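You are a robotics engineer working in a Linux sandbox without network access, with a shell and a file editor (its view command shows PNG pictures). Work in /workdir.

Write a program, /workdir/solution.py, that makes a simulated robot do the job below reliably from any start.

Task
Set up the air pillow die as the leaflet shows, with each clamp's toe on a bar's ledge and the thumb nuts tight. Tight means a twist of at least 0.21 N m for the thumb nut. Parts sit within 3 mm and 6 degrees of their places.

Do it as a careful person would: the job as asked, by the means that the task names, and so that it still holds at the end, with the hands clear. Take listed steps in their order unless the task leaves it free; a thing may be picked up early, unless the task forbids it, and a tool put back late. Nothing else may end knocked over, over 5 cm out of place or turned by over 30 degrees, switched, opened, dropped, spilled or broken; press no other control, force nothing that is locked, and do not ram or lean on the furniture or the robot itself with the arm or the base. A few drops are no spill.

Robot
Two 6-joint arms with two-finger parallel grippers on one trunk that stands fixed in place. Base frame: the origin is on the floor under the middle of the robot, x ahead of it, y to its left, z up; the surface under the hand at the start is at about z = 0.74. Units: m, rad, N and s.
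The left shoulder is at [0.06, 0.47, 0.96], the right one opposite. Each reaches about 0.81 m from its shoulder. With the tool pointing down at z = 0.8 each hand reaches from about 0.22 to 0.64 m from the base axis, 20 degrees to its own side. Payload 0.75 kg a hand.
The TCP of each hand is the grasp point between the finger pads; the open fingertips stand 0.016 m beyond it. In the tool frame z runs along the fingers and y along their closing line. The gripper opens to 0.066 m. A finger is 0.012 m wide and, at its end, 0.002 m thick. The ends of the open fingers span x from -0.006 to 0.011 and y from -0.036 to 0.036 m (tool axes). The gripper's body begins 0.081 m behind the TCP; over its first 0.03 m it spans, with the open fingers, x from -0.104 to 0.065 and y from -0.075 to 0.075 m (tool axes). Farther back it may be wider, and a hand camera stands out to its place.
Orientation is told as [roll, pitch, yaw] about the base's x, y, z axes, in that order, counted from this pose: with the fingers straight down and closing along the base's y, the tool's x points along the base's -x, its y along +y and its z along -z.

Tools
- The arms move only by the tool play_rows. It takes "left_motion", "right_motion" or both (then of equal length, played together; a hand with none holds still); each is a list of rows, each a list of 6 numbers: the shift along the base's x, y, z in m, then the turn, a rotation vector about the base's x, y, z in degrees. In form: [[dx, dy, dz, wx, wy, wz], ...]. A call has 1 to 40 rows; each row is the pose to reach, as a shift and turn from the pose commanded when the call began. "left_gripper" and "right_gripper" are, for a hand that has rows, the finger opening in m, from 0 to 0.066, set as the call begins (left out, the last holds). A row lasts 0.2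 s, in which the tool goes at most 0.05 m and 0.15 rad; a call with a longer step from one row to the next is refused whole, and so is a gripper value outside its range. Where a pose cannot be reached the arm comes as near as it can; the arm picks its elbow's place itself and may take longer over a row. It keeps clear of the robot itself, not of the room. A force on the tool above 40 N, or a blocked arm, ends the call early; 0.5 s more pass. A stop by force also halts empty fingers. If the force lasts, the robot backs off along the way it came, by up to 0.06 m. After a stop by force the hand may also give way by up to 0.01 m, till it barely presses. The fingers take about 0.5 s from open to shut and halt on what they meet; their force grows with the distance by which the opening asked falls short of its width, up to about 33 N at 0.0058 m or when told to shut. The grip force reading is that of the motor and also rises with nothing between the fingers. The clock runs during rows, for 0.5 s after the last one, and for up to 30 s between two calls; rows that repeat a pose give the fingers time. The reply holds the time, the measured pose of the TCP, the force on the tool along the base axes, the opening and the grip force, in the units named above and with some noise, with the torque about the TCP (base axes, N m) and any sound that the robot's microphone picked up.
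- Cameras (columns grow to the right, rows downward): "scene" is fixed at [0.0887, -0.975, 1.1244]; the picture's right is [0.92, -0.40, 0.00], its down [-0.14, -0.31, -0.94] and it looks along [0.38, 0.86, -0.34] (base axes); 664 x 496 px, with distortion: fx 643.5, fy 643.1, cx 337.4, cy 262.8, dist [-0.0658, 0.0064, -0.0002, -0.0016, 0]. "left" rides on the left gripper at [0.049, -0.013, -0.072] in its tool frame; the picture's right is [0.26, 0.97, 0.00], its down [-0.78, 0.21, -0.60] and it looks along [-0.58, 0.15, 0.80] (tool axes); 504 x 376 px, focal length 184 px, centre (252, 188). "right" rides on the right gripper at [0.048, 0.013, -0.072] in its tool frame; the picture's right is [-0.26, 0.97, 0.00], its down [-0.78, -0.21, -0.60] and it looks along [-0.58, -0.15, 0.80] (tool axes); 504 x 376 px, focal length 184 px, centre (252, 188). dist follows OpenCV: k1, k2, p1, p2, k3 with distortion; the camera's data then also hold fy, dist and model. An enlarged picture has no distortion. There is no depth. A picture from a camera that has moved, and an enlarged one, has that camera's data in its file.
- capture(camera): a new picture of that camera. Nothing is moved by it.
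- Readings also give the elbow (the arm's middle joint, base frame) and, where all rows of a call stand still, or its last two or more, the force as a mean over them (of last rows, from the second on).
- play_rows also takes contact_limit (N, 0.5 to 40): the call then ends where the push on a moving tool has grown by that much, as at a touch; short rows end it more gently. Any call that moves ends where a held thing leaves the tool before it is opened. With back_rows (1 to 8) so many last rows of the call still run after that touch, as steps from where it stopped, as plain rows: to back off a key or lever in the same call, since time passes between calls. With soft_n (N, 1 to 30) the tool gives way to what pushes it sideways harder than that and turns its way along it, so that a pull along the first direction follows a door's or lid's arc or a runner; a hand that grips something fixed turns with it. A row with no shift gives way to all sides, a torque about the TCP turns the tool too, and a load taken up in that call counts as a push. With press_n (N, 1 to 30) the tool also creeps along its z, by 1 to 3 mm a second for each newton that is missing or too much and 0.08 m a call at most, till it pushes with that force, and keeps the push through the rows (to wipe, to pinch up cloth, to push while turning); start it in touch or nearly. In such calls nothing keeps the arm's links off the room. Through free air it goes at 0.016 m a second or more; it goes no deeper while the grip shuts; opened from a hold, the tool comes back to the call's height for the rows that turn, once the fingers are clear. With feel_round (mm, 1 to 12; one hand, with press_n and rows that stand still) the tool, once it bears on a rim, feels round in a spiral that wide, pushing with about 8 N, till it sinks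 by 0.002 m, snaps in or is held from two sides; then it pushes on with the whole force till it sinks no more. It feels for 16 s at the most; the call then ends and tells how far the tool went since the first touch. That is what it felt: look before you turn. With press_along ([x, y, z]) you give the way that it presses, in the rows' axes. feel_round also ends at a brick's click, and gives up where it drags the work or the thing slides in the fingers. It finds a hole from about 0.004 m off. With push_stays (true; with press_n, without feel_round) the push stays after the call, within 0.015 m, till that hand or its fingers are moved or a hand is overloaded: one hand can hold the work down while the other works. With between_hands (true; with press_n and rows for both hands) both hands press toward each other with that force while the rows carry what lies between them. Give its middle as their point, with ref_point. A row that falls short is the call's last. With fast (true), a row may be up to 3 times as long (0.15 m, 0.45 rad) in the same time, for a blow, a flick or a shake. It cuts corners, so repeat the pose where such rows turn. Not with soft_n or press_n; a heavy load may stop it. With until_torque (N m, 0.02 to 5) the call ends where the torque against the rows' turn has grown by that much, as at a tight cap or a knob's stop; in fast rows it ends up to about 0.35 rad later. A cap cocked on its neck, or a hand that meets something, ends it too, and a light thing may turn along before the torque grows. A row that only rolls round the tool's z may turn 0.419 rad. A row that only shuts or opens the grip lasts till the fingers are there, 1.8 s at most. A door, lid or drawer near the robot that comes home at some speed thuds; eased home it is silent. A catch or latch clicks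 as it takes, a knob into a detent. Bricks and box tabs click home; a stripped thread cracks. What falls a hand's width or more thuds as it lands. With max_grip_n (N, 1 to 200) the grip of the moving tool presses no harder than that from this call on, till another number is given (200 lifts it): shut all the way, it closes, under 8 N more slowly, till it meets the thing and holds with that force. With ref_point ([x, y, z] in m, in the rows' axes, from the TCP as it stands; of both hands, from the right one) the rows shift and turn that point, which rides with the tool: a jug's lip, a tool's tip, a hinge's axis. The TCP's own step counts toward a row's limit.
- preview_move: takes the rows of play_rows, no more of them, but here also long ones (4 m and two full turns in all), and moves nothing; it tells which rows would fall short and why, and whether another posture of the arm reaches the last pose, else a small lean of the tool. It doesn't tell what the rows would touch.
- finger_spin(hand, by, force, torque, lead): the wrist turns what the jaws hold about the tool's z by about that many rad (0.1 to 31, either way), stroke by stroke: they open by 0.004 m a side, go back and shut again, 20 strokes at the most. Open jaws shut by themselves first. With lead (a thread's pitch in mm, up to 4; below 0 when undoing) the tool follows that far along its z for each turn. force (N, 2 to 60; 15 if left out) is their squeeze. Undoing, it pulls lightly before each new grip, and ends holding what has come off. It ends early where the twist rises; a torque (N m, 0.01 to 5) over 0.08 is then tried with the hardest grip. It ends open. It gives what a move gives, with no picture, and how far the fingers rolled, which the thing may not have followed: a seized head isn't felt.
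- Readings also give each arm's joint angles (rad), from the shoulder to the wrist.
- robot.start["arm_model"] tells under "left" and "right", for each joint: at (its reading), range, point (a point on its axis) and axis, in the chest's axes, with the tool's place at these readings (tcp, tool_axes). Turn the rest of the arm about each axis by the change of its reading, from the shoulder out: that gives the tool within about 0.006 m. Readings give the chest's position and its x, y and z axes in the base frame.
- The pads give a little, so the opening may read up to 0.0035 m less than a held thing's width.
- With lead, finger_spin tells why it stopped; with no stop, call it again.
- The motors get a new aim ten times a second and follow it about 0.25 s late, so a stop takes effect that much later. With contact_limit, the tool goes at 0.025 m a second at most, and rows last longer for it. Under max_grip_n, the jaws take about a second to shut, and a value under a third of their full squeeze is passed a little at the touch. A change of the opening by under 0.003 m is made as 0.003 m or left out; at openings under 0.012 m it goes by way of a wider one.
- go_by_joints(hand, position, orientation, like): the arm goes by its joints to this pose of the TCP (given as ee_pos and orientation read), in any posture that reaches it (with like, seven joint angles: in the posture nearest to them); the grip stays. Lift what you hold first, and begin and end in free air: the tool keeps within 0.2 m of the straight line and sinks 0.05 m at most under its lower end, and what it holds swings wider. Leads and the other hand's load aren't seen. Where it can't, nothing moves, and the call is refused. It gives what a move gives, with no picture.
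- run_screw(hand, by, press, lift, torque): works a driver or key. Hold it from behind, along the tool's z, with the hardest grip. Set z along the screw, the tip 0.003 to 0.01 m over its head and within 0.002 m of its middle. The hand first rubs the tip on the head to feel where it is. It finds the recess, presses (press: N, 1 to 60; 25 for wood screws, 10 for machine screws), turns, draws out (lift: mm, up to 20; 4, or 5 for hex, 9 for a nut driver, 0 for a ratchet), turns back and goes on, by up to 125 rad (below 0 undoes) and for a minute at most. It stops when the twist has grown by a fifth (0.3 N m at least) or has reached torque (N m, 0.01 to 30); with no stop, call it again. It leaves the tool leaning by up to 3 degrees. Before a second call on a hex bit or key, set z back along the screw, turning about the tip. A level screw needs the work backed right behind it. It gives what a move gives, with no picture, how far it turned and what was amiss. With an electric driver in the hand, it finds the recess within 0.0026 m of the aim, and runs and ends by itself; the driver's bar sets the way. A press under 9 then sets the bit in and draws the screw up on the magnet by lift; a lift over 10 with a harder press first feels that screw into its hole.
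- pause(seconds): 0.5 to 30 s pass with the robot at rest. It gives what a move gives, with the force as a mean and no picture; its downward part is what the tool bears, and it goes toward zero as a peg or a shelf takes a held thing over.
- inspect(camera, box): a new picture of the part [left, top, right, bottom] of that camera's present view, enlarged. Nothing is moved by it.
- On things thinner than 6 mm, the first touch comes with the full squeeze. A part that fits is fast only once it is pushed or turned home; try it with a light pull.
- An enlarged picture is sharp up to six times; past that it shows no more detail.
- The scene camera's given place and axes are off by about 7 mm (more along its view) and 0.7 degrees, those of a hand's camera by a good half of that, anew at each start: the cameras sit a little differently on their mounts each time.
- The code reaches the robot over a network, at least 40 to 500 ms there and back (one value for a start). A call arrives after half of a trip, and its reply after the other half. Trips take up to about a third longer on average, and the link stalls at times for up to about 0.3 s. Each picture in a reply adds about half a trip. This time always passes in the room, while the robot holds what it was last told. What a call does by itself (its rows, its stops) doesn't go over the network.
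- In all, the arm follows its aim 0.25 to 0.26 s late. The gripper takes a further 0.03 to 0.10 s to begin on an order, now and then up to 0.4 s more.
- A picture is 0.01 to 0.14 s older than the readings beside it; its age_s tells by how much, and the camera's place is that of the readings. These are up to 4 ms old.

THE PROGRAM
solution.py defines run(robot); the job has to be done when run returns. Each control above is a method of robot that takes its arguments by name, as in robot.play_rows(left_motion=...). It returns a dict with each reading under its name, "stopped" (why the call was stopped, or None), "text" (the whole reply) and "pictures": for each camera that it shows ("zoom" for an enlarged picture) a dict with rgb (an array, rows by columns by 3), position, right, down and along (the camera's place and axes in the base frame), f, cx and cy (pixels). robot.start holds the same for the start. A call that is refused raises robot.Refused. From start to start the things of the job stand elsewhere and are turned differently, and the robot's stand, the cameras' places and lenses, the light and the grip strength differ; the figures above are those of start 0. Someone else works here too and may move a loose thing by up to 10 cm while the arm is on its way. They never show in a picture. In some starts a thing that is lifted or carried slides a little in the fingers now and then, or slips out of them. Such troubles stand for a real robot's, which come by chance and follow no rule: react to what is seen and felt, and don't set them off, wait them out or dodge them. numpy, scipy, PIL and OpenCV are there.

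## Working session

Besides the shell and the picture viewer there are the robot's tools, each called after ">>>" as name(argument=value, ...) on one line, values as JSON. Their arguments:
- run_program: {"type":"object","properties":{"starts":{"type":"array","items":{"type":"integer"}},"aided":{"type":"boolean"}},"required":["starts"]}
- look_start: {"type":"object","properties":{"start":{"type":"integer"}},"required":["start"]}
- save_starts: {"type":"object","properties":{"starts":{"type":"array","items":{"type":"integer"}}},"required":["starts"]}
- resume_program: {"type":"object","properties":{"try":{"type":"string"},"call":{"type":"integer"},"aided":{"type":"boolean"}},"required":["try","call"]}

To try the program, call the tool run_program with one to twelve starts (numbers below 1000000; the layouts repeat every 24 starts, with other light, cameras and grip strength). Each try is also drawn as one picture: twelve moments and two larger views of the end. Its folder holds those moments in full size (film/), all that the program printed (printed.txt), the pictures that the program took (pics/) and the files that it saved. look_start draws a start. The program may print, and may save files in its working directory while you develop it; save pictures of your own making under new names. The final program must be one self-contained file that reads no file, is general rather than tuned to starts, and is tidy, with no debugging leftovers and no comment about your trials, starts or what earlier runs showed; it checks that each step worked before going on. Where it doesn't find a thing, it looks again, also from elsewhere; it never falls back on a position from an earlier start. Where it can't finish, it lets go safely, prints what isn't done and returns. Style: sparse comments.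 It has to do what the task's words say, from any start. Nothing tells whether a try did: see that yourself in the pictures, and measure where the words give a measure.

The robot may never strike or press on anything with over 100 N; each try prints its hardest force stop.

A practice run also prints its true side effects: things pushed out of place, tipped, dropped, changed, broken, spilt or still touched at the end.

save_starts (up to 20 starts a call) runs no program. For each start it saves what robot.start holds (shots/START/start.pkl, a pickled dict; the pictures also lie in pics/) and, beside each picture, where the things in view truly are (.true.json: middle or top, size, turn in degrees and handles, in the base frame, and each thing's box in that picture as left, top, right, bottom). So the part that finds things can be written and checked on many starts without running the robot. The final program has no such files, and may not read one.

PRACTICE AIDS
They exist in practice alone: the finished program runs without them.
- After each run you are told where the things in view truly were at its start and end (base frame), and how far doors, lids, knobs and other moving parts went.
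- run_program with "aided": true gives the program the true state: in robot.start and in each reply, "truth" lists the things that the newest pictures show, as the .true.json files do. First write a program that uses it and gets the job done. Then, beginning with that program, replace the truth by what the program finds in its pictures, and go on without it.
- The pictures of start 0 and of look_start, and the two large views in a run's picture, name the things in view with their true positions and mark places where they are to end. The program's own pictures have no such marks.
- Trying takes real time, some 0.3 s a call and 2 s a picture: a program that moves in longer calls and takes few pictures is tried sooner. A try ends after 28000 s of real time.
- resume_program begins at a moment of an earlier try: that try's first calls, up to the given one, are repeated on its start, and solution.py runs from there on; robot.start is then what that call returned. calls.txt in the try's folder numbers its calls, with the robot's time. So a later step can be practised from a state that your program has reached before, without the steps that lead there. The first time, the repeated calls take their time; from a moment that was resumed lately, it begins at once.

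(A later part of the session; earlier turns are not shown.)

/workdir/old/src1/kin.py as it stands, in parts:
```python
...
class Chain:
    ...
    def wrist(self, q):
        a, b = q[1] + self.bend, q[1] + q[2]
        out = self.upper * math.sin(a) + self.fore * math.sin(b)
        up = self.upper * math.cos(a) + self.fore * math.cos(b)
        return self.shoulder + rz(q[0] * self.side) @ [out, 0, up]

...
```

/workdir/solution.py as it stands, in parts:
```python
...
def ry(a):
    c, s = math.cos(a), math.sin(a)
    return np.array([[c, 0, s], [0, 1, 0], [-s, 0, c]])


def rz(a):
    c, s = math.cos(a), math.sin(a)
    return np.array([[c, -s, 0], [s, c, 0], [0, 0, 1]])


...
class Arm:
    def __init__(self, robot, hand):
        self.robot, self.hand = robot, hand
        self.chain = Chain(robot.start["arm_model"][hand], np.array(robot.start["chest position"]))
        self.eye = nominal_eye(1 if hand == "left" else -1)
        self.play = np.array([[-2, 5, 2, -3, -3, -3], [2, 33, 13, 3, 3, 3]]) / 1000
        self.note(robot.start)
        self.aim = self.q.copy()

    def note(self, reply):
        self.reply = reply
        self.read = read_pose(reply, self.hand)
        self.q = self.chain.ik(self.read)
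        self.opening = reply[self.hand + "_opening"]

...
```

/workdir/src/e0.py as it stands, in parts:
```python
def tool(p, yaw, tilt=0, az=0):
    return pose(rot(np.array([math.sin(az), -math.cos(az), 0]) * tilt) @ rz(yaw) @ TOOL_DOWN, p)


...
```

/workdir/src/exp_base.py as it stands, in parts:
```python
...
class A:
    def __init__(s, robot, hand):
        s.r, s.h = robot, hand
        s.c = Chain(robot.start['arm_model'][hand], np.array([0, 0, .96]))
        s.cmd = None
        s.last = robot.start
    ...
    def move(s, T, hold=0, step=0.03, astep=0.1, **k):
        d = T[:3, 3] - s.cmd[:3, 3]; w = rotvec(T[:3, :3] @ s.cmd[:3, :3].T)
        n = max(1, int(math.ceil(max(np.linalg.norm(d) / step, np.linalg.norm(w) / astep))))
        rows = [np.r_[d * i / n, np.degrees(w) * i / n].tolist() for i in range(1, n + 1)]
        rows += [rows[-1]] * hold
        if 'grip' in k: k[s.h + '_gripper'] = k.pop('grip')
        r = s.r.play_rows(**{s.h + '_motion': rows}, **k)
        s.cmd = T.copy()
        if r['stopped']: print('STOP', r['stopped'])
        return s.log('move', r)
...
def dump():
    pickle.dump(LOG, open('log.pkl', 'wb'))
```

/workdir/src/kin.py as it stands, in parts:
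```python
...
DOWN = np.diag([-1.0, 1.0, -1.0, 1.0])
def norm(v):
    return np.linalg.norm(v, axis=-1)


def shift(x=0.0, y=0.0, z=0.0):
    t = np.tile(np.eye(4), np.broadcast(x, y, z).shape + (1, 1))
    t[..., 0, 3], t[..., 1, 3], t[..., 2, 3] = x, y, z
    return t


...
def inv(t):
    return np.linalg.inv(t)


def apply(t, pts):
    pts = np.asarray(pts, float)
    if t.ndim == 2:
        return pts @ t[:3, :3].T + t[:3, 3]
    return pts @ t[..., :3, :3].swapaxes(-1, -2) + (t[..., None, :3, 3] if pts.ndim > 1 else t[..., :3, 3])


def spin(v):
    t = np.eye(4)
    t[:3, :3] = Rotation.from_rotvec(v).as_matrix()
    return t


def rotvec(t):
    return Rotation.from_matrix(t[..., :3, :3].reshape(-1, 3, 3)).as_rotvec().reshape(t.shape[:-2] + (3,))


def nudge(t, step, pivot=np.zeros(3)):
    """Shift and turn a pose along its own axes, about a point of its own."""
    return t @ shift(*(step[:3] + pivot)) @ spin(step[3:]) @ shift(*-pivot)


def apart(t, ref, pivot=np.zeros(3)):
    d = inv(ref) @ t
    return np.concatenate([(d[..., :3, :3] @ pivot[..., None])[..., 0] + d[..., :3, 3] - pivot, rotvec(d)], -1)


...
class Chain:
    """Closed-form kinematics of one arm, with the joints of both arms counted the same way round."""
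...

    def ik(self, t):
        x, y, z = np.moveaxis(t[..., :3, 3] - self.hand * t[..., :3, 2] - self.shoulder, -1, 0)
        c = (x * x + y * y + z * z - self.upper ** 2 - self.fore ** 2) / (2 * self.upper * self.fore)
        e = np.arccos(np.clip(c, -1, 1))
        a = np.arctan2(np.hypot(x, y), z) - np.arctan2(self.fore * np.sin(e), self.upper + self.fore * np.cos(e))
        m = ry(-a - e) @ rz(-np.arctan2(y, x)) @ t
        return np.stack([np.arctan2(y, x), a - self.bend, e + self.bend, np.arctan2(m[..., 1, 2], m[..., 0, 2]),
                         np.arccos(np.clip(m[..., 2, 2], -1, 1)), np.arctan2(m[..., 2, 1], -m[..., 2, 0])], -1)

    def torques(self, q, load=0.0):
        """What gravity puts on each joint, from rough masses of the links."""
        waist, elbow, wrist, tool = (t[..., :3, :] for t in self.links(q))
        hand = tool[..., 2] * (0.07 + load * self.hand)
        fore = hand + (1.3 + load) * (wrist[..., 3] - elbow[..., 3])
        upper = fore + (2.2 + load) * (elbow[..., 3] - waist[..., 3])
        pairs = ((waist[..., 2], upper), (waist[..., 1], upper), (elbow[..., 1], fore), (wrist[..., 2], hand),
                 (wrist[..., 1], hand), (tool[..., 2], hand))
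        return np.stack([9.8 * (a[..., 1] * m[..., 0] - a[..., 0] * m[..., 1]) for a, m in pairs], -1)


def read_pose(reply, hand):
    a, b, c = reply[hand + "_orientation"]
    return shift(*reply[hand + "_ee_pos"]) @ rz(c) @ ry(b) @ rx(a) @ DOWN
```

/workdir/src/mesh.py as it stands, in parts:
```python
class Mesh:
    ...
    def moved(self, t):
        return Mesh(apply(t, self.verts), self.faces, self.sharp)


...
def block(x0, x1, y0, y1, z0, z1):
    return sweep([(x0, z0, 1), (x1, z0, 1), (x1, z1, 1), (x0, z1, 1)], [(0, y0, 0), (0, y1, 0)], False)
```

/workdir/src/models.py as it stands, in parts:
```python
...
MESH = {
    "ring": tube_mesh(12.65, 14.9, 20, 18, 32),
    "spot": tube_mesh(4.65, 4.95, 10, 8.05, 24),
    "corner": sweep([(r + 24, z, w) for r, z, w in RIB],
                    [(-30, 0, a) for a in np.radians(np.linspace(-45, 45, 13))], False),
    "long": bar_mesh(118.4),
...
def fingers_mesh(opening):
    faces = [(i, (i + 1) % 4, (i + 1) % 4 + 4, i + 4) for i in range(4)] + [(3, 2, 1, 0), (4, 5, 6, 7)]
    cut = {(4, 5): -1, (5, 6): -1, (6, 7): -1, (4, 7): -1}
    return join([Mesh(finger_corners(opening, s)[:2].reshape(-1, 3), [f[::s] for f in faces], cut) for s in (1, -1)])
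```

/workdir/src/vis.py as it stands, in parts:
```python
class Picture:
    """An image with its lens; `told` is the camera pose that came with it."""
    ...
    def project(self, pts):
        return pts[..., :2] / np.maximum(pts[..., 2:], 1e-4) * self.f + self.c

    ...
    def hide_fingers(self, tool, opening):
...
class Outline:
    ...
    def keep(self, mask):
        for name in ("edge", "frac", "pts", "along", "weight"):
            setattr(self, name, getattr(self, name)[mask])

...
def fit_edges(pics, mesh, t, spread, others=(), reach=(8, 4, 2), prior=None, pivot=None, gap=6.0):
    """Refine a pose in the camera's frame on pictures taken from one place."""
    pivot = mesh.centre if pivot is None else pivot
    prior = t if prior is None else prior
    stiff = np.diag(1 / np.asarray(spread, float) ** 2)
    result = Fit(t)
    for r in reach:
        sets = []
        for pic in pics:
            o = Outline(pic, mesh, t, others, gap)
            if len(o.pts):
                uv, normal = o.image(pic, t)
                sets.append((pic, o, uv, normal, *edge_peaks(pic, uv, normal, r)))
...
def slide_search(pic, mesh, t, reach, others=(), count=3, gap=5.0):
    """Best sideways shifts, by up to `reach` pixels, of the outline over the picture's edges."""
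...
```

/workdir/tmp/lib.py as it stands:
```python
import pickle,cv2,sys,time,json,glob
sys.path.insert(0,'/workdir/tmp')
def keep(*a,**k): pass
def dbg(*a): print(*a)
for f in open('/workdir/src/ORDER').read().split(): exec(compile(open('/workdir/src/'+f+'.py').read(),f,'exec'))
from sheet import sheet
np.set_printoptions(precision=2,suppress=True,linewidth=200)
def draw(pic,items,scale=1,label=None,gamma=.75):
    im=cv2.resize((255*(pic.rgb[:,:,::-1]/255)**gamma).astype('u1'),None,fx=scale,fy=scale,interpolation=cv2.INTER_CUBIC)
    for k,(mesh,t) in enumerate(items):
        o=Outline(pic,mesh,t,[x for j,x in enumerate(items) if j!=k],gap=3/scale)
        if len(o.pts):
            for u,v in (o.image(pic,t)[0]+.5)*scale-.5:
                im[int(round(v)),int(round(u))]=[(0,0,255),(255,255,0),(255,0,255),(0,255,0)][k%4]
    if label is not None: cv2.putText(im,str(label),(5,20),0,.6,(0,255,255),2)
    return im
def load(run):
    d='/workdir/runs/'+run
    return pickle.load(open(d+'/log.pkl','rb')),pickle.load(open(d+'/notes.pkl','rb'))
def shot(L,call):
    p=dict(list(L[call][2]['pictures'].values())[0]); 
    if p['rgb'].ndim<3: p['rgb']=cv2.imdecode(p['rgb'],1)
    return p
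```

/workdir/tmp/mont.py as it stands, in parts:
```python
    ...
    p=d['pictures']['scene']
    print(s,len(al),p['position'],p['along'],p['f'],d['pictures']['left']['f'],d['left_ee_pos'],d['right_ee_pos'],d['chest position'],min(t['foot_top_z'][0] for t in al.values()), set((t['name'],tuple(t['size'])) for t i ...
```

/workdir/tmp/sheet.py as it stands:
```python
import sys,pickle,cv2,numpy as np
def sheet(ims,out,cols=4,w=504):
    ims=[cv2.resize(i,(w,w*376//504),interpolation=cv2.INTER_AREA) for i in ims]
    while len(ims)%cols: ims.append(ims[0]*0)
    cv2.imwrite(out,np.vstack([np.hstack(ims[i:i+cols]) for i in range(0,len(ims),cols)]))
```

```bash
cd /workdir; cat > src/arm.py <<'E'


def nominal_eye(side):
    axes = [[0.2565 * side, -0.7755, -0.577], [0.9665, 0.2057 * side, 0.1535 * side], [0, -0.597, 0.802]]
    return pose(axes, (0.0485, -0.0127 * side, -0.072))


def between(a, b, f):
    t = a @ spin(f * rotvec(inv(a) @ b))
    t[:3, 3] = a[:3, 3] + f * (b[:3, 3] - a[:3, 3])
    return t


def strides(a, b, reach, turn):
    """How many steps of at most `reach` and `turn` lie between poses."""
    d = apart(b, a)
    return np.maximum(norm(d[..., :3]) / reach, norm(d[..., 3:]) / turn)


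class Posture:
    """An arm's true kinematics, learnt from its camera's sights of the plate."""

    # Doubt in the base's pose, the joints' zeros, their flex and the camera's mount.
    DOUBT = np.r_[0.03, 0.03, 0.003, 0.005, 0.005, 0.02, 0.025, 0.008, 0.008, 0.07, 0.04, 0.07, 0.001,
                  [0.003] * 3, [0.012] * 3]
    NOISE = np.diag(np.r_[[0.0004] * 3, [0.002] * 3] ** 2)
    ELBOW = 0.17

    def __init__(self, chain, base):
        self.chain, self.base0, self.eye0 = chain, base, nominal_eye(chain.sign[0])
        self.tool = inv(self.eye0)
        self.load, self.sights = 0.0, []
        self.cover = np.diag(self.DOUBT ** 2)
        self.adopt(np.zeros(len(self.DOUBT)))

    def adopt(self, p):
        self.params = p
        self.base, self.eye = nudge(self.base0, p[:6]), nudge(self.eye0, p[13:])
        self.zero, self.flex = p[6:12], p[12] + 0.001
        self.shoulder = apply(self.base, self.chain.shoulder)

    def camera(self, q, load=None):
        sag = self.flex * self.chain.torques(q, self.load if load is None else load)
        return self.base @ self.chain.fk(q + self.zero + sag) @ self.eye

    def fk(self, q):
        return self.camera(q) @ self.tool

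    def ik(self, t, clip=False):
        """Joint readings for a tool pose; with clip, a pose out of reach is drawn toward the shoulder."""
        q = self.chain.ik(inv(self.base) @ t @ inv(self.eye @ self.tool), (self.ELBOW + 0.03) * clip) - self.zero
        return q - self.flex * self.chain.torques(q, self.load)

    def slack(self, q):
        """How far the joints are from their limits, a straight elbow and a straight wrist."""
        low = np.maximum(self.chain.limits[0] + 0.06, [-2, -2, self.chain.bend + self.ELBOW, -2.2, 0.3, -4])
        high = np.minimum(self.chain.limits[1] - 0.06, [2, 2, 2.7, 2.2, 4, 4])
        return np.minimum(q - low, high - q).min(-1)

    def slopes(self, function):
        p, value, columns = self.params, function(), []
        for step in np.eye(len(p)) * 1e-6:
            self.adopt(p + step)
            columns.append((function() - value) / 1e-6)
        self.adopt(p)
        return value, np.stack(columns, -1)

    def doubt(self, q):
        """Covariance of the plate's pose as the camera should see it, about the camera."""
        cam = self.camera(q)
        _, jac = self.slopes(lambda: apart(inv(self.camera(q)), inv(cam), cam[:3, 3]))
        return jac @ self.cover @ jac.T + self.NOISE

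    def learn(self, q, fit):
        weight = inv(inv(fit.info / 2 + np.eye(6) * 10) + self.NOISE)
        self.sights.append((q, self.load, fit.t, inv(fit.t)[:3, 3], weight))
        qs, loads, seen, eyes, weights = map(np.array, zip(*self.sights))
        for _ in range(4 if len(qs) < 8 else 2):
            miss, jac = self.slopes(lambda: apart(inv(self.camera(qs, loads)), seen, eyes))
            chi = np.einsum("ni,nij,nj->n", miss, weights, miss)
            trust = 1 / (1 + chi / 25) if len(qs) > 3 else np.ones(len(qs))
            pull = jac.swapaxes(1, 2) @ weights * trust[:, None, None]
            self.cover = inv((pull @ jac).sum(0) + np.diag(self.DOUBT ** -2))
            self.adopt(self.params - self.cover @ ((pull @ miss[..., None]).sum(0)[:, 0] + self.params / self.DOUBT ** 2))
        self.chi = chi  #DBG


class Arm(Posture):
    """Drives the soft joints: each aim leads its goal by the joint's sag and friction."""

    def __init__(self, robot, hand, base):
        super().__init__(Chain(robot.start["arm_model"][hand], np.array(robot.start["chest position"])), base)
        self.robot, self.hand, self.side = robot, hand, self.chain.sign[0]
        self.held, self.grasp, self.lost = None, None, True
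        self.bias = np.zeros((2, 6))
        self.note(robot.start)
        self.aim = self.q.copy()

    def note(self, reply):
        self.reply = reply
        self.q = self.chain.ik(read_pose(reply, self.hand))
        self.opening = reply[self.hand + "_opening"]

    @property
    def pose(self):
        return self.fk(self.q)

    def play(self, q):
        """The middle and half width of the band round its aim in which each joint sticks."""
        torque = self.chain.torques(q, self.load)
        sag = (np.array([0, 2.2, 0, 0, 0, 0]) + np.array([0, 2.25, 2.05, 10, 5.5, 0]) * torque) / 1000
        stick = (np.array([2.5, 4.6, 4.5, 2.5, 1, 2.5]) + np.array([0, 1.28, 0.5, 0, 0, 0]) * np.abs(torque)) / 1000
        return sag + self.bias.mean(0), np.maximum(stick + (self.bias[1] - self.bias[0]) / 2, 0)

    def sync(self, q):
        aim = q - self.play(q)[0]
        t = self.chain.fk(aim)
        self.note(self.robot.go_by_joints(
            hand=self.hand, position=t[:3, 3].tolist(), like=np.insert(aim * self.chain.sign, 2, 0).tolist(),
            orientation=Rotation.from_matrix((t @ DOWN)[:3, :3]).as_euler("xyz").tolist()))
        self.aim, self.lost = aim, False

    def send(self, aims, opening=None, **options):
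        aims = np.array([self.aim, *aims])
        poses = self.chain.fk(aims)
        counts = np.floor(strides(poses[:-1], poses[1:], 0.047, 0.142)).astype(int) + 1
        aims = np.vstack([np.linspace(a, b, n + 1)[1:] for a, b, n in zip(aims, aims[1:], counts)])
        if opening is not None:
            options[self.hand + "_gripper"] = opening
        for part in np.array_split(aims, len(aims) // 40 + 1):
            start, poses = self.chain.fk(self.aim), self.chain.fk(part)
            rows = np.c_[poses[:, :3, 3] - start[:3, 3], np.degrees(rotvec(poses @ inv(start)))]
            self.note(self.robot.play_rows(**{self.hand + "_motion": rows.tolist()}, **options))
            self.aim = part[-1]
            if self.reply["stopped"]:
                dbg("STOP", self.reply["stopped"])  #DBG
                self.aim, self.lost = self.q - self.play(self.q)[0], True
                return False
        return True

    def follow(self, path, free=True, **options):
        """Lead the joints through a list of readings; in free air, learn from the miss."""
        q, way, turned, aims = self.q.copy(), np.zeros(6), self.q.copy(), []
        for goal, sag, stick in zip(path, *self.play(np.array(path))):
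            moves = np.abs(goal - q) > 0.0005
            sign = np.where(moves, np.sign(goal - q), way)
            turned, way, q = np.where(sign != way, q, turned), sign, np.where(moves, goal, q)
            aims.append(q - sag + way * stick)
        before = self.q  #DBG
        done = self.send(aims + [aims[-1], q - sag], **options)
        keep("follow", hand=self.hand, before=before, goal=q, q=self.q, edge=aims[-1], aim=self.aim, way=way, turned=turned, n=len(path), load=self.load, free=free)  #DBG
        if done and free:
            for j in np.flatnonzero((q - turned) * way > 0.003):
                self.bias[int(way[j] < 0), j] += 0.25 * np.clip(self.q[j] - q[j], -0.008, 0.008)
        return done

    def line(self, goal, step=0.01, start=None):
        start = self.pose if start is None else start
        n = int(strides(start, goal, step, min(0.12, 8 * step))) + 1
        return list(self.ik(np.array([between(start, goal, (i + 1) / n) for i in range(n)]), True))

    def arc(self, a, b, speed=1.0):
        fine = np.linspace(a, b, 25)
        poses = self.chain.fk(fine)
        way = np.r_[0, np.cumsum(strides(poses[:-1], poses[1:], 0.04 * speed, 0.135))]
        return list(a + np.outer(np.interp(np.linspace(0, way[-1], int(way[-1]) + 2), way, np.linspace(0, 1, 25)), b - a)[1:])

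    def jaws(self, opening, **options):
        return self.send([self.aim], opening, **options)

    def picture(self, box=None):
        if box is None:
            pic = Picture(self.robot.capture(camera=self.hand)["pictures"][self.hand])
        else:
            pic = Picture(self.robot.inspect(camera=self.hand, box=[int(b) for b in box])["pictures"]["zoom"])
        self.q = self.chain.ik(pic.told @ self.told)
        pic.hide_fingers(self.tool, self.opening)
        return pic
E
python - <<'E'
s=open('/workdir/src/kin.py').read()
s=s.replace("def ik(self, t):","def ik(self, t, elbow=0.0):").replace("e = np.arccos(np.clip(c, -1, 1))\n        a =","e = np.arccos(np.clip(c, -1, math.cos(elbow)))\n        a =")
s=s.replace("        hand = tool[..., 2] * (0.07","        load = np.asarray(load)[..., None]\n        hand = tool[..., 2] * (0.07")
open('/workdir/src/kin.py','w').write(s)
s=open('/workdir/src/vis.py').read()
s=s.replace("stiff = np.diag(1 / np.asarray(spread, float) ** 2)","stiff = inv(spread) if np.ndim(spread) == 2 else np.diag(np.asarray(spread, float) ** -2)")
open('/workdir/src/vis.py','w').write(s)
E
echo "kin mesh models vis arm" > src/ORDER
cat > tmp/t.py <<'E'
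exec(open('/workdir/tmp/lib.py').read())
for r in ('012_start1','012_start17'):
    L,N=load(r); st=L[0][2]
    for h in ('left','right'):
        print(inv(inv(read_pose(st,h))@Picture(st['pictures'][h]).told)@nominal_eye(1 if h=='left' else -1)*1000)
    v=[n for n in N if n['tag']=='view']
    print(np.array([apart(inv(n['read'])@Picture(shot(L,n['call'])).told,nominal_eye(1 if n['hand']=='left' else -1)) for n in v[:8]+v[-8:]])*1000)
lay=pickle.load(open('tmp/layouts.pkl','rb')); print(type(lay), lay[0] if not isinstance(lay[0],dict) else lay[0].keys())
E
python tmp/t.py | cut -c1-200 | head -70
```

```text
[[1000.      0.14   -0.16    0.66]
 [  -0.14 1000.     -1.08    0.14]
 [   0.16    1.08 1000.     -0.55]
 [   0.      0.      0.   1000.  ]]
[[1000.     -0.32    0.14   -1.06]
 [   0.32 1000.     -0.5    -0.24]
 [  -0.14    0.5  1000.      0.03]
 [   0.      0.      0.   1000.  ]]
[[-0.24  0.28  0.64 -1.17 -1.22 -0.59]
 [ 0.32 -0.12  0.08  0.48  0.24  0.23]
 [ 0.26 -0.01  0.31  0.1  -0.31 -0.11]
 [-0.87  0.31  0.13 -0.01 -0.74 -1.18]
 [-0.12 -0.32 -0.08  1.31 -0.11  0.8 ]
 [-0.3  -0.39  0.28 -0.72  0.53  0.08]
 [-0.45  0.2   0.24  0.98 -0.82 -0.24]
 [-0.84  0.09  0.2   0.73 -0.05 -0.82]
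 [ 1.29 -0.9   1.36 -1.65  1.63 -0.8 ]
 [ 1.22  0.6  -0.05 -0.24  1.19 -0.98]
 [-0.72  0.52  0.21  1.99 -0.26 -1.69]
 [ 0.72  0.93  0.35  0.65 -1.06 -1.24]
 [ 0.74  1.1   0.73  0.45 -1.38 -0.99]
 [ 1.11  0.04 -0.21  0.64  0.9   0.08]
 [-0.17  0.87  0.77  0.77  0.67 -0.12]
 [ 0.11  0.76  0.82  0.2   0.43 -1.7 ]]
[[1000.      0.98   -0.45   -0.02]
 [  -0.97 1000.      0.97    0.32]
 [   0.46   -0.97 1000.     -0.33]
 [   0.      0.      0.   1000.  ]]
[[1000.     -0.47   -1.65    0.67]
 [   0.47 1000.      1.71   -0.75]
 [   1.65   -1.71 1000.      0.02]
 [   0.      0.      0.   1000.  ]]
[[ 0.14 -0.31  0.29  2.55 -0.8   0.8 ]
 [ 0.61 -0.48  0.12  1.02  0.33  0.55]
 [ 0.13 -0.29  0.26  0.43  0.85 -0.12]
 [-0.3  -0.38 -0.17  1.69 -1.65  0.1 ]
 [ 0.06  0.18  0.24 -0.84  1.2   0.94]
 [ 0.7   0.35  0.6   0.24  0.34  0.47]
 [-0.01 -0.67  0.29  2.36 -0.19 -0.18]
 [-0.6   0.48  0.18 -0.36 -1.39 -0.23]
 [-0.97  1.1  -0.02  0.11  1.87  0.76]
 [-0.78  1.02 -0.36  1.49  1.11  0.99]
 [-0.18  1.51  0.02  1.22 -0.7  -0.18]
 [ 0.22 -0.67 -0.79  0.08  0.87 -0.48]
 [ 0.03 -0.41 -0.57 -0.23  2.33  0.68]
 [-0.82  0.03 -0.15  1.78  0.96 -0.47]
 [-1.15  0.65 -0.59  0.04  1.59  0.71]
 [-0.83  0.84 -0.54  2.3   1.51 -0.9 ]]
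<class 'dict'> dict_keys(['C', 'cam', 'things'])
```

```bash
cd /workdir; cat > tmp/t.py <<'E'
exec(open('/workdir/tmp/lib.py').read())
lay=pickle.load(open('tmp/layouts.pkl','rb'))
D={'left':[],'right':[]}; F=[]
def find_plate(pic):
    seeds=[]
    for x,y in itertools.product((.42,.56),(-.1,0,.1)):
        seeds+=slide_search(pic,MESH['plate'],inv(pic.told)@shift(x,y,.756),70,count=2)
    seeds.sort(key=lambda s:-s[0])
    fits=[fit_edges([pic],MESH['plate'],t,[.06]*3+[.015,.015,.025],reach=(12,8,4,2)) for _,t in seeds[:6]]
    return max(fits,key=lambda f:f.score)
for s in range(40):
    st=pickle.load(open(f'shots/{s}/start.pkl','rb'))
    for h in D: D[h].append(apart(inv(read_pose(st,h))@Picture(st['pictures'][h]).told,nominal_eye(1 if h=='left' else -1)))
    F.append(st['pictures']['left']['f'])
    pic=Picture(st['pictures']['scene']); t0=time.time(); f=find_plate(pic); T=pic.told@f.t
    if s in lay: print(s,'%.2f'%f.score,(T[:3,3]-np.r_[lay[s]['C'][:2],.756])*1000,rotvec(T)*1000,'%.1f'%(time.time()-t0))
for h in D: print(np.mean(D[h],0)*1000,np.std(D[h],0)*1000)
print(np.array(F))
E
python tmp/t.py | cut -c1-200 | head -70
```

```text
0 0.83 [ -0.73 -27.8   -0.44] [ -0.69  -7.57 -12.15] 0.1
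1 0.80 [ 8.06 -1.54  0.88] [ 3.12 -4.25 -5.74] 0.1
2 0.70 [-16.41  12.17   1.71] [-4.2   4.83 -5.95] 0.1
3 0.76 [ -3.08 -57.15  23.95] [-16.53 -12.19  -6.53] 0.1
4 0.80 [-7.14 -0.96  5.63] [-6.49 -2.06 -9.71] 0.1
5 0.76 [-11.25   7.67   3.32] [  4.74 -11.11 -19.37] 0.1
6 0.78 [-0.17 -2.39 -1.57] [-5.03 -1.28  1.33] 0.1
7 0.80 [ 9.42 12.94  3.79] [  1.99 -15.1    3.64] 0.1
8 0.79 [ -7.48   3.41 -11.65] [ 2.33  1.12 -3.33] 0.1
9 0.74 [ -2.76 -12.27 -12.5 ] [-3.01 11.02 -4.43] 0.1
10 0.85 [ 4.69 10.28 15.06] [13.36 -9.75 -2.55] 0.1
11 0.75 [-2.21  5.19  0.9 ] [-5.6   5.01 -1.08] 0.1
12 0.78 [10.55 -7.53  9.87] [ 8.41 -5.25 -2.93] 0.1
13 0.75 [-5.04 -1.3   7.16] [-11.92   6.43  -2.7 ] 0.1
14 0.78 [ 0.62 -7.99  3.1 ] [ 0.12 -1.88 -4.55] 0.1
15 0.73 [-10.83  19.73   9.71] [-0.07  0.16 -7.32] 0.1
16 0.72 [ 5.81  4.02 13.88] [ -8.07 -13.76   2.66] 0.1
17 0.82 [-2.    8.58  5.89] [5.52 1.85 1.67] 0.1
18 0.83 [ -3.72 -21.62  -6.05] [-13.26  -2.37   1.53] 0.1
19 0.80 [-5.31 -2.4   7.14] [ 1.    6.05 -0.71] 0.1
20 0.87 [ 11.91 -11.62  -9.81] [ -7.34  -4.13 -10.87] 0.1
21 0.85 [  0.08 -17.3    6.49] [ -1.49 -10.01  -5.45] 0.2
22 0.76 [-3.22  2.97 12.67] [-10.77  -2.81  -2.21] 0.1
23 0.87 [-3.69 -3.04  2.78] [-1.88  2.8   4.08] 0.1
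[-0.25 -0.06  0.4   0.53 -0.36  0.39] [0.33 0.29 0.21 1.17 0.93 0.98]
[ 0.22  0.35  0.03  0.35  0.51 -0.32] [0.76 0.6  0.47 1.11 0.99 1.08]
[183.8 183.8 183.8 183.8 183.8 183.8 183.8 183.8 183.8 183.8 183.8 183.8 183.8 183.8 183.8 183.8 183.8 183.8 183.8 183.8 183.8 183.8 183.8 183.8 183.8 183.8 183.8 183.8 183.8 183.8 183.8 183.8 183.8
 183.8 183.8 183.8 183.8 183.8 183.8 183.8]
```

```bash
cd /workdir; cat > tmp/t.py <<'E'
exec(open('/workdir/tmp/lib.py').read())
for s in range(4):
    st=pickle.load(open(f'shots/{s}/start.pkl','rb'))
    for h in ('left','right'):
        print({k:list(map(float,v)) for k,v in st['pictures'][h].items() if k in('position','along')},st[h+'_ee_pos'],st[h+'_orientation'],apart(inv(read_pose(st,h))@Picture(st['pictures'][h]).told,nominal_eye(1 if h=='left' else -1))*1000)
L,N=load('012_start1')
print(L[5][2].keys(), L[5][2]['text'])
for h,s in (('left',1),('right',-1)):
  v=[n for n in N if n['tag']=='view' and n['hand']==h]
  d=np.array([apart(inv(n['read'])@Picture(shot(L,n['call'])).told,nominal_eye(s)) for n in v])*1000
  print(d.mean(0),d.std(0))
  ch=Chain(L[0][2]['arm_model'][h],np.array(L[0][2]['chest position']))
  d=np.array([ch.ik(Picture(shot(L,n['call'])).told@inv(nominal_eye(s)))-ch.ik(n['read']) for n in v])*1000
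  print(d.mean(0),d.std(0))
  d=np.array([np.delete(L[n['call']-1][2][h+'_joint angles'],2)*ch.sign-ch.ik(n['read']) for n in v])*1000
  print('raw-read',d.mean(0),d.std(0))
  d=np.array([np.delete(L[n['call']-1][2][h+'_joint angles'],2)*ch.sign-ch.ik(Picture(shot(L,n['call'])).told@inv(nominal_eye(s))) for n in v])*1000
  print('raw-told',d.mean(0),d.std(0))
for c in range(5,15):
    if 'pictures' in L[c][2] and L[c][2]['pictures']: p=shot(L,c); print(c,p['position'],p['along'],p.get('age_s'))
    else: print(c,L[c][2]['left_ee_pos'],L[c][2]['left_orientation'])
E
python tmp/t.py | cut -c1-250 | head -70
```

```text
{'position': [0.2327, 0.053, 1.1276], 'along': [0.5706, 0.1618, -0.8051]} [0.2806, 0.0664, 1.0556] [0.016, 0.009, -0.003] [ 0.29 -0.08  0.22  0.51 -2.6   0.72]
{'position': [0.3313, -0.159, 1.0691], 'along': [0.567, -0.1611, -0.8078]} [0.3794, -0.172, 0.9963] [-0.012, 0.012, 0.004] [-0.47 -0.03 -0.48  1.16 -0.69 -0.3 ]
{'position': [0.3858, 0.3168, 1.0527], 'along': [0.5653, 0.155, -0.8103]} [0.4328, 0.3302, 0.9805] [0.003, 0.016, -0.002] [-0.66 -0.14  0.55 -1.08  0.16  0.14]
{'position': [0.2997, -0.0445, 1.0574], 'along': [0.5711, -0.1614, -0.8048]} [0.3472, -0.0589, 0.985] [-0.014, 0.009, 0.006] [ 1.06  0.24 -0.03 -0.5  -0.14 -0.32]
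{'position': [0.3161, 0.1923, 1.125], 'along': [0.5674, 0.1606, -0.8077]} [0.3638, 0.2054, 1.0531] [0.012, 0.012, -0.002] [ 0.36 -0.26  0.46  0.87 -1.12  1.3 ]
{'position': [0.2743, -0.1282, 1.0695], 'along': [0.5694, -0.1606, -0.8062]} [0.3232, -0.1412, 0.9969] [-0.012, 0.009, 0.005] [-0.56 -0.51 -0.77  1.31 -0.78 -0.29]
{'position': [0.2788, 0.1212, 1.1082], 'along': [0.5698, 0.1607, -0.8059]} [0.3265, 0.1348, 1.036] [0.012, 0.011, -0.004] [-0.24 -0.1   0.14 -1.14 -0.17 -0.16]
{'position': [0.3379, -0.237, 1.0688], 'along': [0.5684, -0.1598, -0.8072]} [0.3858, -0.2494, 0.9964] [-0.011, 0.012, 0.003] [-0.97 -0.01  0.05 -0.37  0.74  0.54]
dict_keys(['stopped', 'text', 'taken', 'pictures']) taken
[-0.21 -0.02  0.41  0.22 -0.21 -0.05] [0.32 0.21 0.2  0.84 0.77 0.83]
[ 0.    1.64 -1.26  0.99 -0.59 -1.01] [0.67 0.82 1.64 4.04 1.39 4.13]
raw-read [-0.15  0.29 -0.77  0.33  0.74  0.33] [0.69 0.8  1.27 2.29 1.2  2.24]
raw-told [-0.16 -1.35  0.5  -0.66  1.33  1.35] [0.72 0.93 1.38 3.35 0.96 3.53]
[ 0.36  0.37  0.3   0.49  0.57 -1.  ] [0.63 0.65 0.42 0.78 0.89 0.74]
[ 0.83  4.72 -9.28 -0.73  4.56 -0.08] [0.65 2.74 5.51 1.35 3.31 1.79]
raw-read [-0.08 -0.53  0.52  0.23  0.08 -1.02] [0.69 0.92 1.55 1.38 1.51 1.26]
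raw-told [-0.91 -5.25  9.8   0.96 -4.48 -0.94] [0.87 2.53 5.2  1.08 2.75 1.54]
5 [0.35 0.29 0.97] [ 0.57  0.16 -0.8 ] 0.038
6 [0.35 0.29 0.97] [ 0.57  0.16 -0.8 ] 0.042
7 [0.3996, 0.3012, 0.9002] [0.002, 0.002, 0.004]
8 [0.35 0.29 0.97] [ 0.58  0.15 -0.8 ] 0.051
9 [0.35 0.29 0.97] [ 0.58  0.15 -0.8 ] 0.045
10 [0.3997, 0.301, 0.9004] [0.0, 0.002, 0.004]
11 [0.35 0.29 0.97] [ 0.58  0.15 -0.8 ] 0.027
12 [0.35 0.29 0.97] [ 0.58  0.15 -0.8 ] 0.042
13 [0.3998, 0.3009, 0.9006] [0.0, 0.0, 0.003]
14 [0.3682, 0.184, 0.8304] [0.004, 0.0, -0.513]
```

```bash
cd /workdir; cat > tmp/t.py <<'E'
exec(open('/workdir/tmp/lib.py').read())
for r in ('012_start1','012_start17','012_start2','012_start9'):
 L,N=load(r)
 for h,s in (('left',1),('right',-1)):
  v=[n for n in N if n['tag']=='view' and n['hand']==h]
  T=np.array([Picture(shot(L,n['call'])).told for n in v]); R=np.array([n['read'] for n in v])
  d=(T-R@nominal_eye(s))[:,:3,3]*1000
  A=np.concatenate([np.tile(np.eye(3),(len(v),1,1)),R[:,:3,:3]],2).reshape(-1,6)
  x=np.linalg.lstsq(A,d.ravel(),rcond=None)[0]; res=(d.ravel()-A@x).reshape(-1,3)
  dr=rotvec(T@inv(R@nominal_eye(s)))*1000
  x2=np.linalg.lstsq(A,dr.ravel(),rcond=None)[0]; res2=(dr.ravel()-A@x2).reshape(-1,3)
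  print(r,h,x,res.std(0),'|',x2,res2.std(0))
E
python tmp/t.py | cut -c1-250 | head -70
```

```text
012_start1 left [ 0.32 -0.23 -0.85 -0.21 -0.12 -0.53] [0.14 0.13 0.17] | [-0.52 -0.41  0.26  0.25  0.31  0.37] [0.69 0.78 0.71]
012_start1 right [ 0.3   1.   -0.1  -0.21  0.11 -0.31] [0.16 0.13 0.32] | [-0.54 -0.75  1.03 -0.29  0.47  0.03] [0.67 0.84 0.6 ]
012_start17 left [-0.34  0.15 -0.82 -0.17 -0.06 -0.43] [0.18 0.16 0.2 ] | [ 0.82  0.95 -0.1   0.53  0.25  0.22] [0.62 0.78 0.64]
012_start17 right [-0.07 -0.95 -0.44 -0.22  0.12 -0.64] [0.22 0.17 0.18] | [ 0.59  0.81  0.98 -0.39  0.26  0.1 ] [0.75 0.9  0.63]
012_start2 left [-0.01  0.4  -0.71 -0.15 -0.08 -0.28] [0.15 0.21 0.16] | [ 0.06  0.37 -0.71  0.32  0.55  0.96] [0.74 0.66 0.7 ]
012_start2 right [-1.05 -0.36 -0.39 -0.18  0.07 -0.57] [0.17 0.16 0.21] | [-0.05  0.13 -0.33 -0.32  0.11 -0.08] [0.73 0.64 0.87]
012_start9 left [ 0.19 -0.49 -1.03 -0.17 -0.13 -0.61] [0.14 0.15 0.25] | [-0.6  -0.42 -0.53  0.34  0.22  0.21] [0.8  0.71 0.67]
012_start9 right [ 1.03  0.83 -0.52 -0.18  0.1  -0.67] [0.17 0.16 0.15] | [-0.75 -0.38 -0.04 -0.2   0.35 -0.67] [0.67 0.74 0.73]
```

```bash
cd /workdir; python - <<'E'
s=open('/workdir/src/arm.py').read()
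s=s.replace("        self.q = self.chain.ik(pic.told @ self.told)\n","")
open('/workdir/src/arm.py','w').write(s)
E
cat > src/see.py <<'E'


TABLE = -0.016
COUNT = {"ring": 1, "spot": 2, "corner": 4, "long": 2, "short": 2, "clamp": 4, "nut": 4}
BRASS = ("ring", "spot", "corner", "long", "short")
ROUND = ("ring", "spot", "nut")
MESH["leaflet"] = block(0, 3, -213.5, 213.5, 0, 302).moved(ry(PI / 6))


class Part:
    def __init__(self, kind, where):
        self.kind, self.pose, self.slot = kind, where, None
        self.mesh = MESH[kind]

    @property
    def centre(self):
        return apply(self.pose, self.mesh.centre)


def silhouette(pic, mesh, t, mask=None, origin=(0, 0), scale=1.0):
    mask = np.zeros(pic.rgb.shape[:2], np.uint8) if mask is None else mask
    cam = apply(t, mesh.verts)
    cam[:, 2] = np.maximum(cam[:, 2], 0.005)
    uv = np.round(((pic.project(cam) + 0.5 - origin) * scale - 0.5) * 8).astype(np.int32)
    front = ((inv(t)[:3, 3] - mesh.anchors) * mesh.normals).sum(1) > 0
    for k in np.flatnonzero(front):
        cv2.fillPoly(mask, [uv[list(mesh.faces[k])]], 1, shift=3)
    return mask


def grown(mask, pixels):
    return cv2.dilate(mask.astype(np.uint8), cv2.getStructuringElement(cv2.MORPH_ELLIPSE, (2 * int(pixels) + 1,) * 2)) > 0


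def on_level(pic, cam, uv, z):
    """Where the rays of pixels meet a level plane; rays that do not go down end far away."""
    rays = pic.rays(uv) @ cam[:3, :3].T
    return cam[:3, 3] + rays * (cam[2, 3] - z) / np.maximum(-rays[..., 2:], 1e-3)


def colours(pic):
    """Masks of brass, of the green table top and of grey steel."""
    r, g, b = np.moveaxis(pic.tone + 4, -1, 0)
    brass = (b < 0.62 * np.minimum(r, g)) & (r > 0.8 * g)
    green = (g - (r + b) / 2) / g
    return brass, green
E
cat > tmp/t.py <<'E'
exec(open('/workdir/tmp/lib.py').read()); exec(open('/workdir/src/see.py').read())
lay=pickle.load(open('tmp/layouts.pkl','rb'))
def sight_plate(arm,q,pic):
    cam=arm.camera(q); guess,doubt=inv(cam),4*arm.doubt(q)
    sd=np.sqrt(np.diag(doubt)); blur=pic.f*(sd[3:].max()+sd[:3].max()/cam[2,3])
    seeds,reach=[(0,guess)],(5,3,2)
    if blur>8:
        seeds=sorted((s for roll in np.linspace(-.12,.12,5) for s in slide_search(pic,MESH['plate'],rz(roll)@guess,min(1.5*blur,80),count=2)),key=lambda s:-s[0])[:4]+seeds
        reach=(12,8,4,2)
    f=max((fit_edges([pic],MESH['plate'],t,doubt,reach=reach,prior=guess,pivot=cam[:3,3]) for _,t in seeds),key=lambda f:f.score)
    d=apart(f.t,guess,cam[:3,3])
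    return f,blur,d,d@inv(doubt)@d
out={}
for r in ('012_start1','012_start17','012_start2','012_start9'):
 L,N=load(r); st=L[0][2]; s=int(r[9:])
 for h in ('left','right'):
  arm=Posture(Chain(st['arm_model'][h],np.array(st['chest position'])),shift(*-(np.r_[lay[s]['C'][:2],.756]+[.02,-.03,0])))
  fn=[n for n in N if n['tag']=='finger' and n['hand']==h][:2]
  pics=[Picture(shot(L,n['call'])) for n in fn]; m=fingers_mesh(fn[0]['o']); t=arm.tool; pv=arm.eye0[:3,3]
  t=fit_edges(pics[:1],m,t,[.004]*6,reach=(16,12,8,4),pivot=pv,gap=4).t
  f=fit_edges(pics,m,t,[.004]*6,reach=(8,4,2,2),pivot=pv,prior=arm.tool,gap=4); arm.tool=f.t; arm.eye0=inv(f.t); arm.adopt(arm.params)
  rows=[];t0=time.time()
  for n in [n for n in N if n['tag']=='view' and n['hand']==h]:
    q=arm.chain.ik(n['read']); pic=Picture(shot(L,n['call'])); pic.hide_fingers(arm.tool,n['o'])
    f,blur,d,chi=sight_plate(arm,q,pic)
    tcp=apply(inv(f.t),arm.tool[:3,3])-arm.fk(q)[:3,3]
    ok=f.score>.6 and f.count>60
    if ok: arm.learn(q,f)
    rows.append(np.r_[f.score,f.count,blur,chi,tcp*1000,d[3:]*1000])
  rows=np.array(rows); print(r,h,'t %.1f'%(time.time()-t0),'min score',rows[:,0].min().round(2),'rms tcp',np.sqrt((rows[10:,4:]**2).mean(0)),'chi',np.percentile(arm.chi,[50,90,100])); print('   ',arm.params*1000)
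  if r=='012_start1' : print(rows[:12])
  out[r,h]=arm
pickle.dump({k:(a.params,a.tool,a.base0) for k,a in out.items()},open('tmp/cal.pkl','wb'))
E
python tmp/t.py | cut -c1-250 | head -70
```

```text
Traceback (most recent call last):
  File "/workdir/tmp/t.py", line 30, in <module>
    rows=np.array(rows); print(r,h,'t %.1f'%(time.time()-t0),'min score',rows[:,0].min().round(2),'rms tcp',np.sqrt((rows[10:,4:]**2).mean(0)),'chi',np.percentile(arm.chi,[50,90,100])); print('   ',arm.params*1000)
                                                                                                                                                                   ^^^^^^^
AttributeError: 'Posture' object has no attribute 'chi'
```

```bash
cd /workdir; sed -i 's/^  rows=np.array(rows); print(r,h/  rows=np.array(rows); print(rows[:5]); print(r,h/' tmp/t.py; python tmp/t.py 2>&1| cut -c1-250 | head -8; sed -i 's/ print(rows\[:5\]);//' tmp/t.py
```

```text
[[   0.08  210.    114.59    4.6   -77.8    65.99  -12.53    5.52 -109.98  -58.17]
 [   0.1   358.     94.43    2.61   32.68  -72.     11.13   22.43  -65.43   22.56]
 [   0.06  314.    103.64    4.43   68.05   -1.97  -32.77  -49.59   -4.99  -92.91]
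 [   0.09  303.     80.5     7.28   13.05   27.27   30.55  118.24  124.95 -144.43]
 [   0.11  312.     84.75    3.43   25.59   11.34  -12.67   84.14   72.64   92.12]]
Traceback (most recent call last):
  File "/workdir/tmp/t.py", line 30, in <module>
    rows=np.array(rows); print(rows[:5]); print(r,h,'t %.1f'%(time.time()-t0),'min score',rows[:,0].min().round(2),'rms tcp',np.sqrt((rows[10:,4:]**2).mean(0)),'chi',np.percentile(arm.chi,[50,90,100])); print('   ',arm.params*1000)
```

```bash
cd /workdir; cat > tmp/t2.py <<'E'
src=open('/workdir/tmp/t.py').read()
exec(src[:src.index('out={}')])
r='012_start1';h='left';L,N=load(r); st=L[0][2]; s=1
arm=Posture(Chain(st['arm_model'][h],np.array(st['chest position'])),shift(*-(np.r_[lay[s]['C'][:2],.756])))
ims=[]
for n in [n for n in N if n['tag']=='view' and n['hand']==h][:4]:
    q=arm.chain.ik(n['read']); pic=Picture(shot(L,n['call'])); pic.hide_fingers(arm.tool,n['o'])
    print(apart(arm.chain.fk(q),n['read'])*1000, np.sqrt(np.diag(arm.doubt(q))))
    f,*_=sight_plate(arm,q,pic); print(f.score)
    ims+=[draw(pic,[(MESH['plate'],inv(arm.camera(q)))]),draw(pic,[(MESH['plate'],f.t)])]
sheet(ims,'tmp/a.png')
E
python tmp/t2.py
```

```text
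[-0.  0.  0.  0. -0. -0.] [0.03 0.03 0.01 0.05 0.05 0.09]
0.09317069037772392
[-0. -0.  0.  0. -0. -0.] [0.03 0.04 0.01 0.06 0.06 0.08]
0.09974137479073013
[ 0.  0. -0.  0. -0. -0.] [0.03 0.04 0.01 0.06 0.06 0.08]
0.0962226073042032
[-0. -0.  0. -0.  0. -0.] [0.03 0.03 0.01 0.06 0.06 0.08]
0.08741675297298618
```

View /workdir/tmp/a.png

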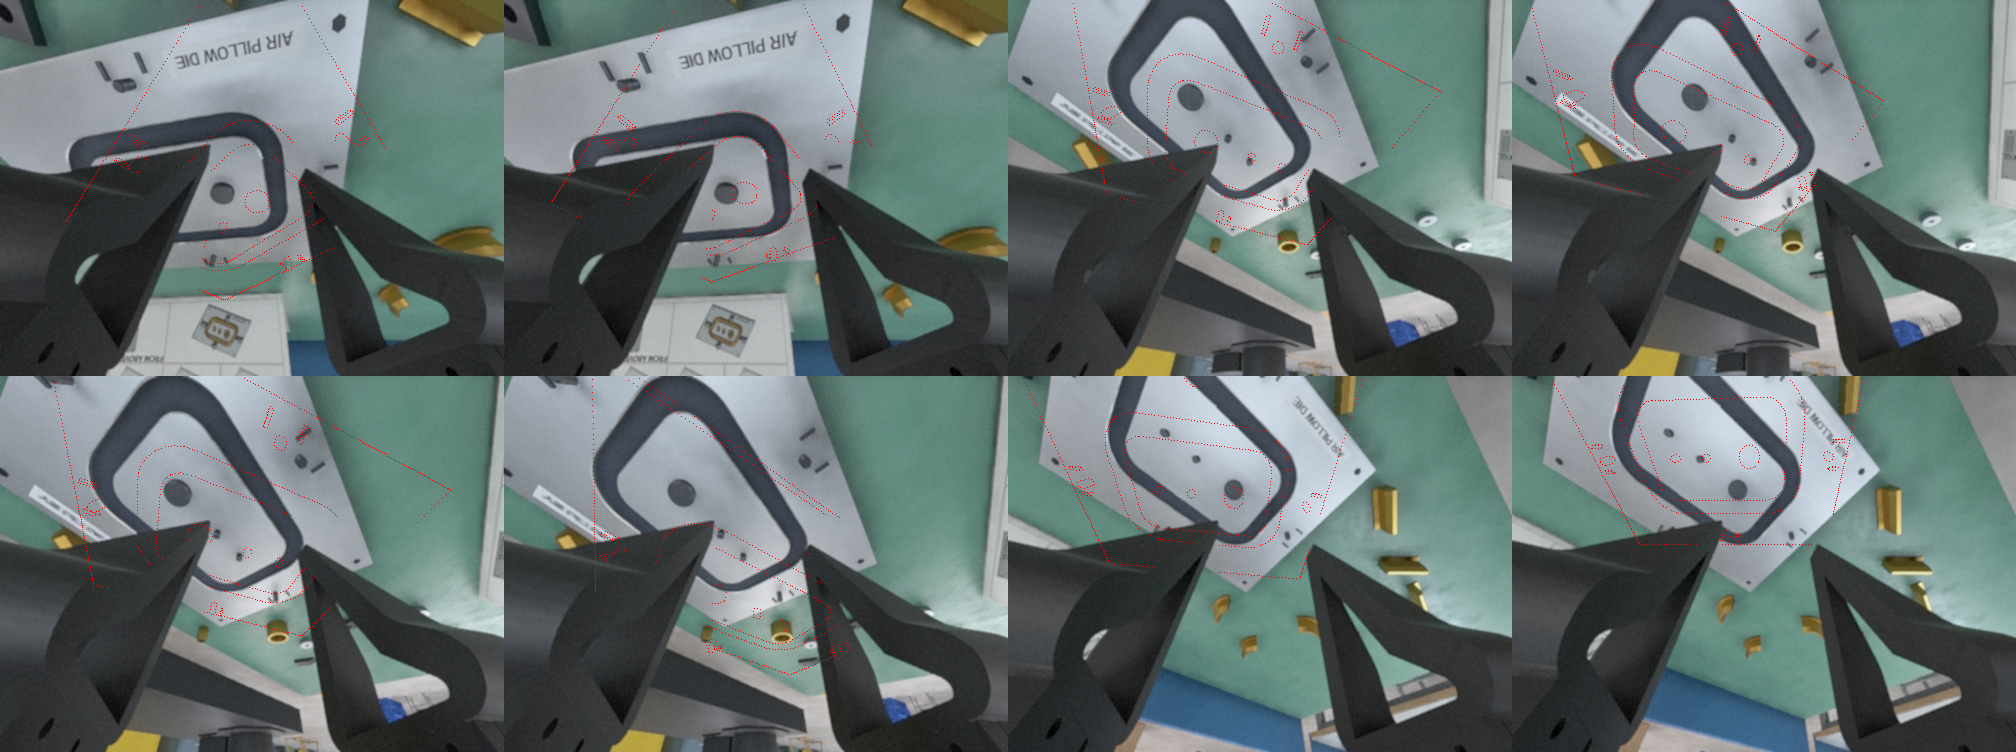

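```bash
cd /workdir; python - <<'E'
s=open('/workdir/src/arm.py').read()
s=s.replace("        self.chain, self.base0, self.eye0 = chain, base, nominal_eye(chain.sign[0])","        self.chain, self.side = chain, np.sign(chain.shoulder[1])\n        self.base0, self.eye0 = base, nominal_eye(self.side)")
s=s.replace("self.robot, self.hand, self.side = robot, hand, self.chain.sign[0]","self.robot, self.hand = robot, hand")
open('/workdir/src/arm.py','w').write(s)
E
python tmp/t.py 2>&1| cut -c1-250
```

```text
012_start1 left t 2.0 min score 0.45 rms tcp [0.22 0.23 0.22 0.97 1.42 1.06] chi [0.54 1.06 2.42]
    [ 20.23 -31.07   1.61  -3.73   1.48   4.8   15.3   -3.09  -1.01 -62.94  -2.87 -23.28  -0.9   -0.3    0.03   0.65   3.47   2.32   1.22]
[[  0.45 293.   119.5    1.66  13.41 -28.95   5.43  86.96  60.96 -83.21]
 [  0.84 341.    96.35   0.71  20.38 -29.93   8.3   62.42 -24.93 -51.73]
 [  0.81 353.     3.89   0.19  -0.52  -0.3   -0.05  -1.45   0.07  -0.8 ]
 [  0.87 292.    17.86   0.24  -0.31  -1.62  -1.04   5.49 -11.39  -0.64]
 [  0.85 289.     5.16   0.19   0.16  -0.58   0.19   2.21   1.46   0.73]
 [  0.86 282.     2.87   0.19  -0.08   0.44  -0.22  -0.5   -0.76  -0.27]
 [  0.74 267.     3.91   0.45   0.47  -0.61   0.13  -0.08  -3.65   1.86]
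 [  0.79 307.     3.5    0.1    0.13   0.06   0.31  -0.53   0.24   0.26]
 [  0.81 302.     2.64   0.84  -0.67   0.52   0.25  -1.23  -1.11   1.45]
 [  0.85 366.     2.42   0.18  -0.11   0.1   -0.07  -0.2    1.55   1.13]
 [  0.77 345.     2.78   0.27   0.56   0.31  -0.08   0.25   1.56  -1.4 ]
 [  0.77 355.     2.28   0.3    0.18   0.33  -0.08   1.72  -1.54   0.14]]
012_start1 right t 2.1 min score 0.26 rms tcp [0.22 0.36 0.32 1.47 1.17 0.93] chi [0.53 1.36 8.2 ]
    [ 19.66 -30.22   1.08   0.29   3.01  -1.91  -8.06   0.59  -4.19  30.12  13.62  10.97  -1.05  -0.04   0.12   0.42   4.07  -0.28   0.23]
[[  0.3  331.    85.82   5.09  -0.38 -11.41 -19.16 -26.14 141.84  21.01]
 [  0.26 305.   101.31   0.27  14.71  -5.22   2.99  23.81  14.02  60.48]
 [  0.26 305.   107.73   0.29  15.1   -5.78   4.34  17.97   9.44  60.76]
 [  0.77 310.    87.88   0.73  20.53 -30.14   7.23  -9.63 -30.3   28.42]
 [  0.77 289.     9.76   0.08   0.39  -0.39   0.2   -3.25  -4.74  -0.4 ]
 [  0.8  302.     4.11   0.06  -0.09  -0.05  -0.01  -1.67  -0.1   -0.81]
 [  0.81 275.     5.97   0.27   0.71   0.77  -0.35  -4.11   0.12   0.67]
 [  0.79 291.     4.37   0.39   0.54   0.41  -0.77   1.79  -0.48   1.88]
 [  0.79 291.     3.07   0.2    0.38   0.05  -0.29   1.83  -0.95   0.11]
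 [  0.72 281.     3.72   0.43   0.59  -0.79  -0.72   1.44  -2.73  -2.39]
 [  0.73 201.     3.4    0.37   0.19   0.75   0.31   3.97  -0.21   0.05]
 [  0.71 185.     2.67   0.08   0.32   0.06   0.06   1.06  -1.15   0.03]]
012_start17 left t 1.9 min score 0.77 rms tcp [0.13 0.18 0.24 0.79 0.86 0.69] chi [0.24 0.55 0.94]
    [ 20.1  -28.95  -1.46   2.51  -5.1   -8.04  -4.95   2.6    1.92  38.45  -7.46 -84.2   -0.88   0.19   0.15   0.43   4.    -0.12  -3.37]
012_start17 right t 2.5 min score 0.26 rms tcp [0.29 0.2  0.21 1.4  0.98 0.8 ] chi [0.34 0.84 1.62]
    [ 20.01 -28.02   2.7    4.74   5.44  -6.31 -14.86  -4.81  -1.78  67.92  10.29 -59.13  -0.91   0.03   0.74   0.38   9.24   0.5   -1.81]
012_start2 left t 1.9 min score 0.73 rms tcp [0.23 0.24 0.25 1.07 0.7  0.81] chi [0.33 1.16 2.54]
    [  6.88 -33.87  -0.6    1.05   0.68  -8.55  -9.59  -0.57  -1.01  55.71 -45.55   3.17  -0.94  -0.11  -0.28   0.68   1.46   0.85   0.84]
012_start2 right t 2.1 min score 0.56 rms tcp [0.2  0.19 0.34 1.14 1.04 0.84] chi [0.49 0.88 8.47]
    [ 19.41 -35.2    0.25   0.34   1.3   -0.52  -5.68   0.3   -2.6   25.83  -0.4  -17.41  -1.08  -0.01  -0.23   0.35  -0.38   0.95   0.07]
012_start9 left t 2.1 min score 0.73 rms tcp [0.2  0.21 0.26 0.68 0.93 1.14] chi [0.4  0.99 1.76]
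    [ 27.03 -27.64   1.34  -2.32  -1.06   1.7   12.67   1.18  -1.23 -45.98  21.8   -0.21  -0.95  -0.1   -0.59   0.98  -1.33   0.34   0.35]
012_start9 right t 2.2 min score 0.32 rms tcp [0.25 0.19 0.32 1.11 1.2  0.98] chi [0.4  1.36 3.33]
    [ 21.36 -28.63   0.34   0.92   0.95  -2.89 -10.32  -2.31  -0.51  44.98  -2.11  36.28  -0.9    0.13   0.36   0.21   4.31  -1.11   0.34]
```

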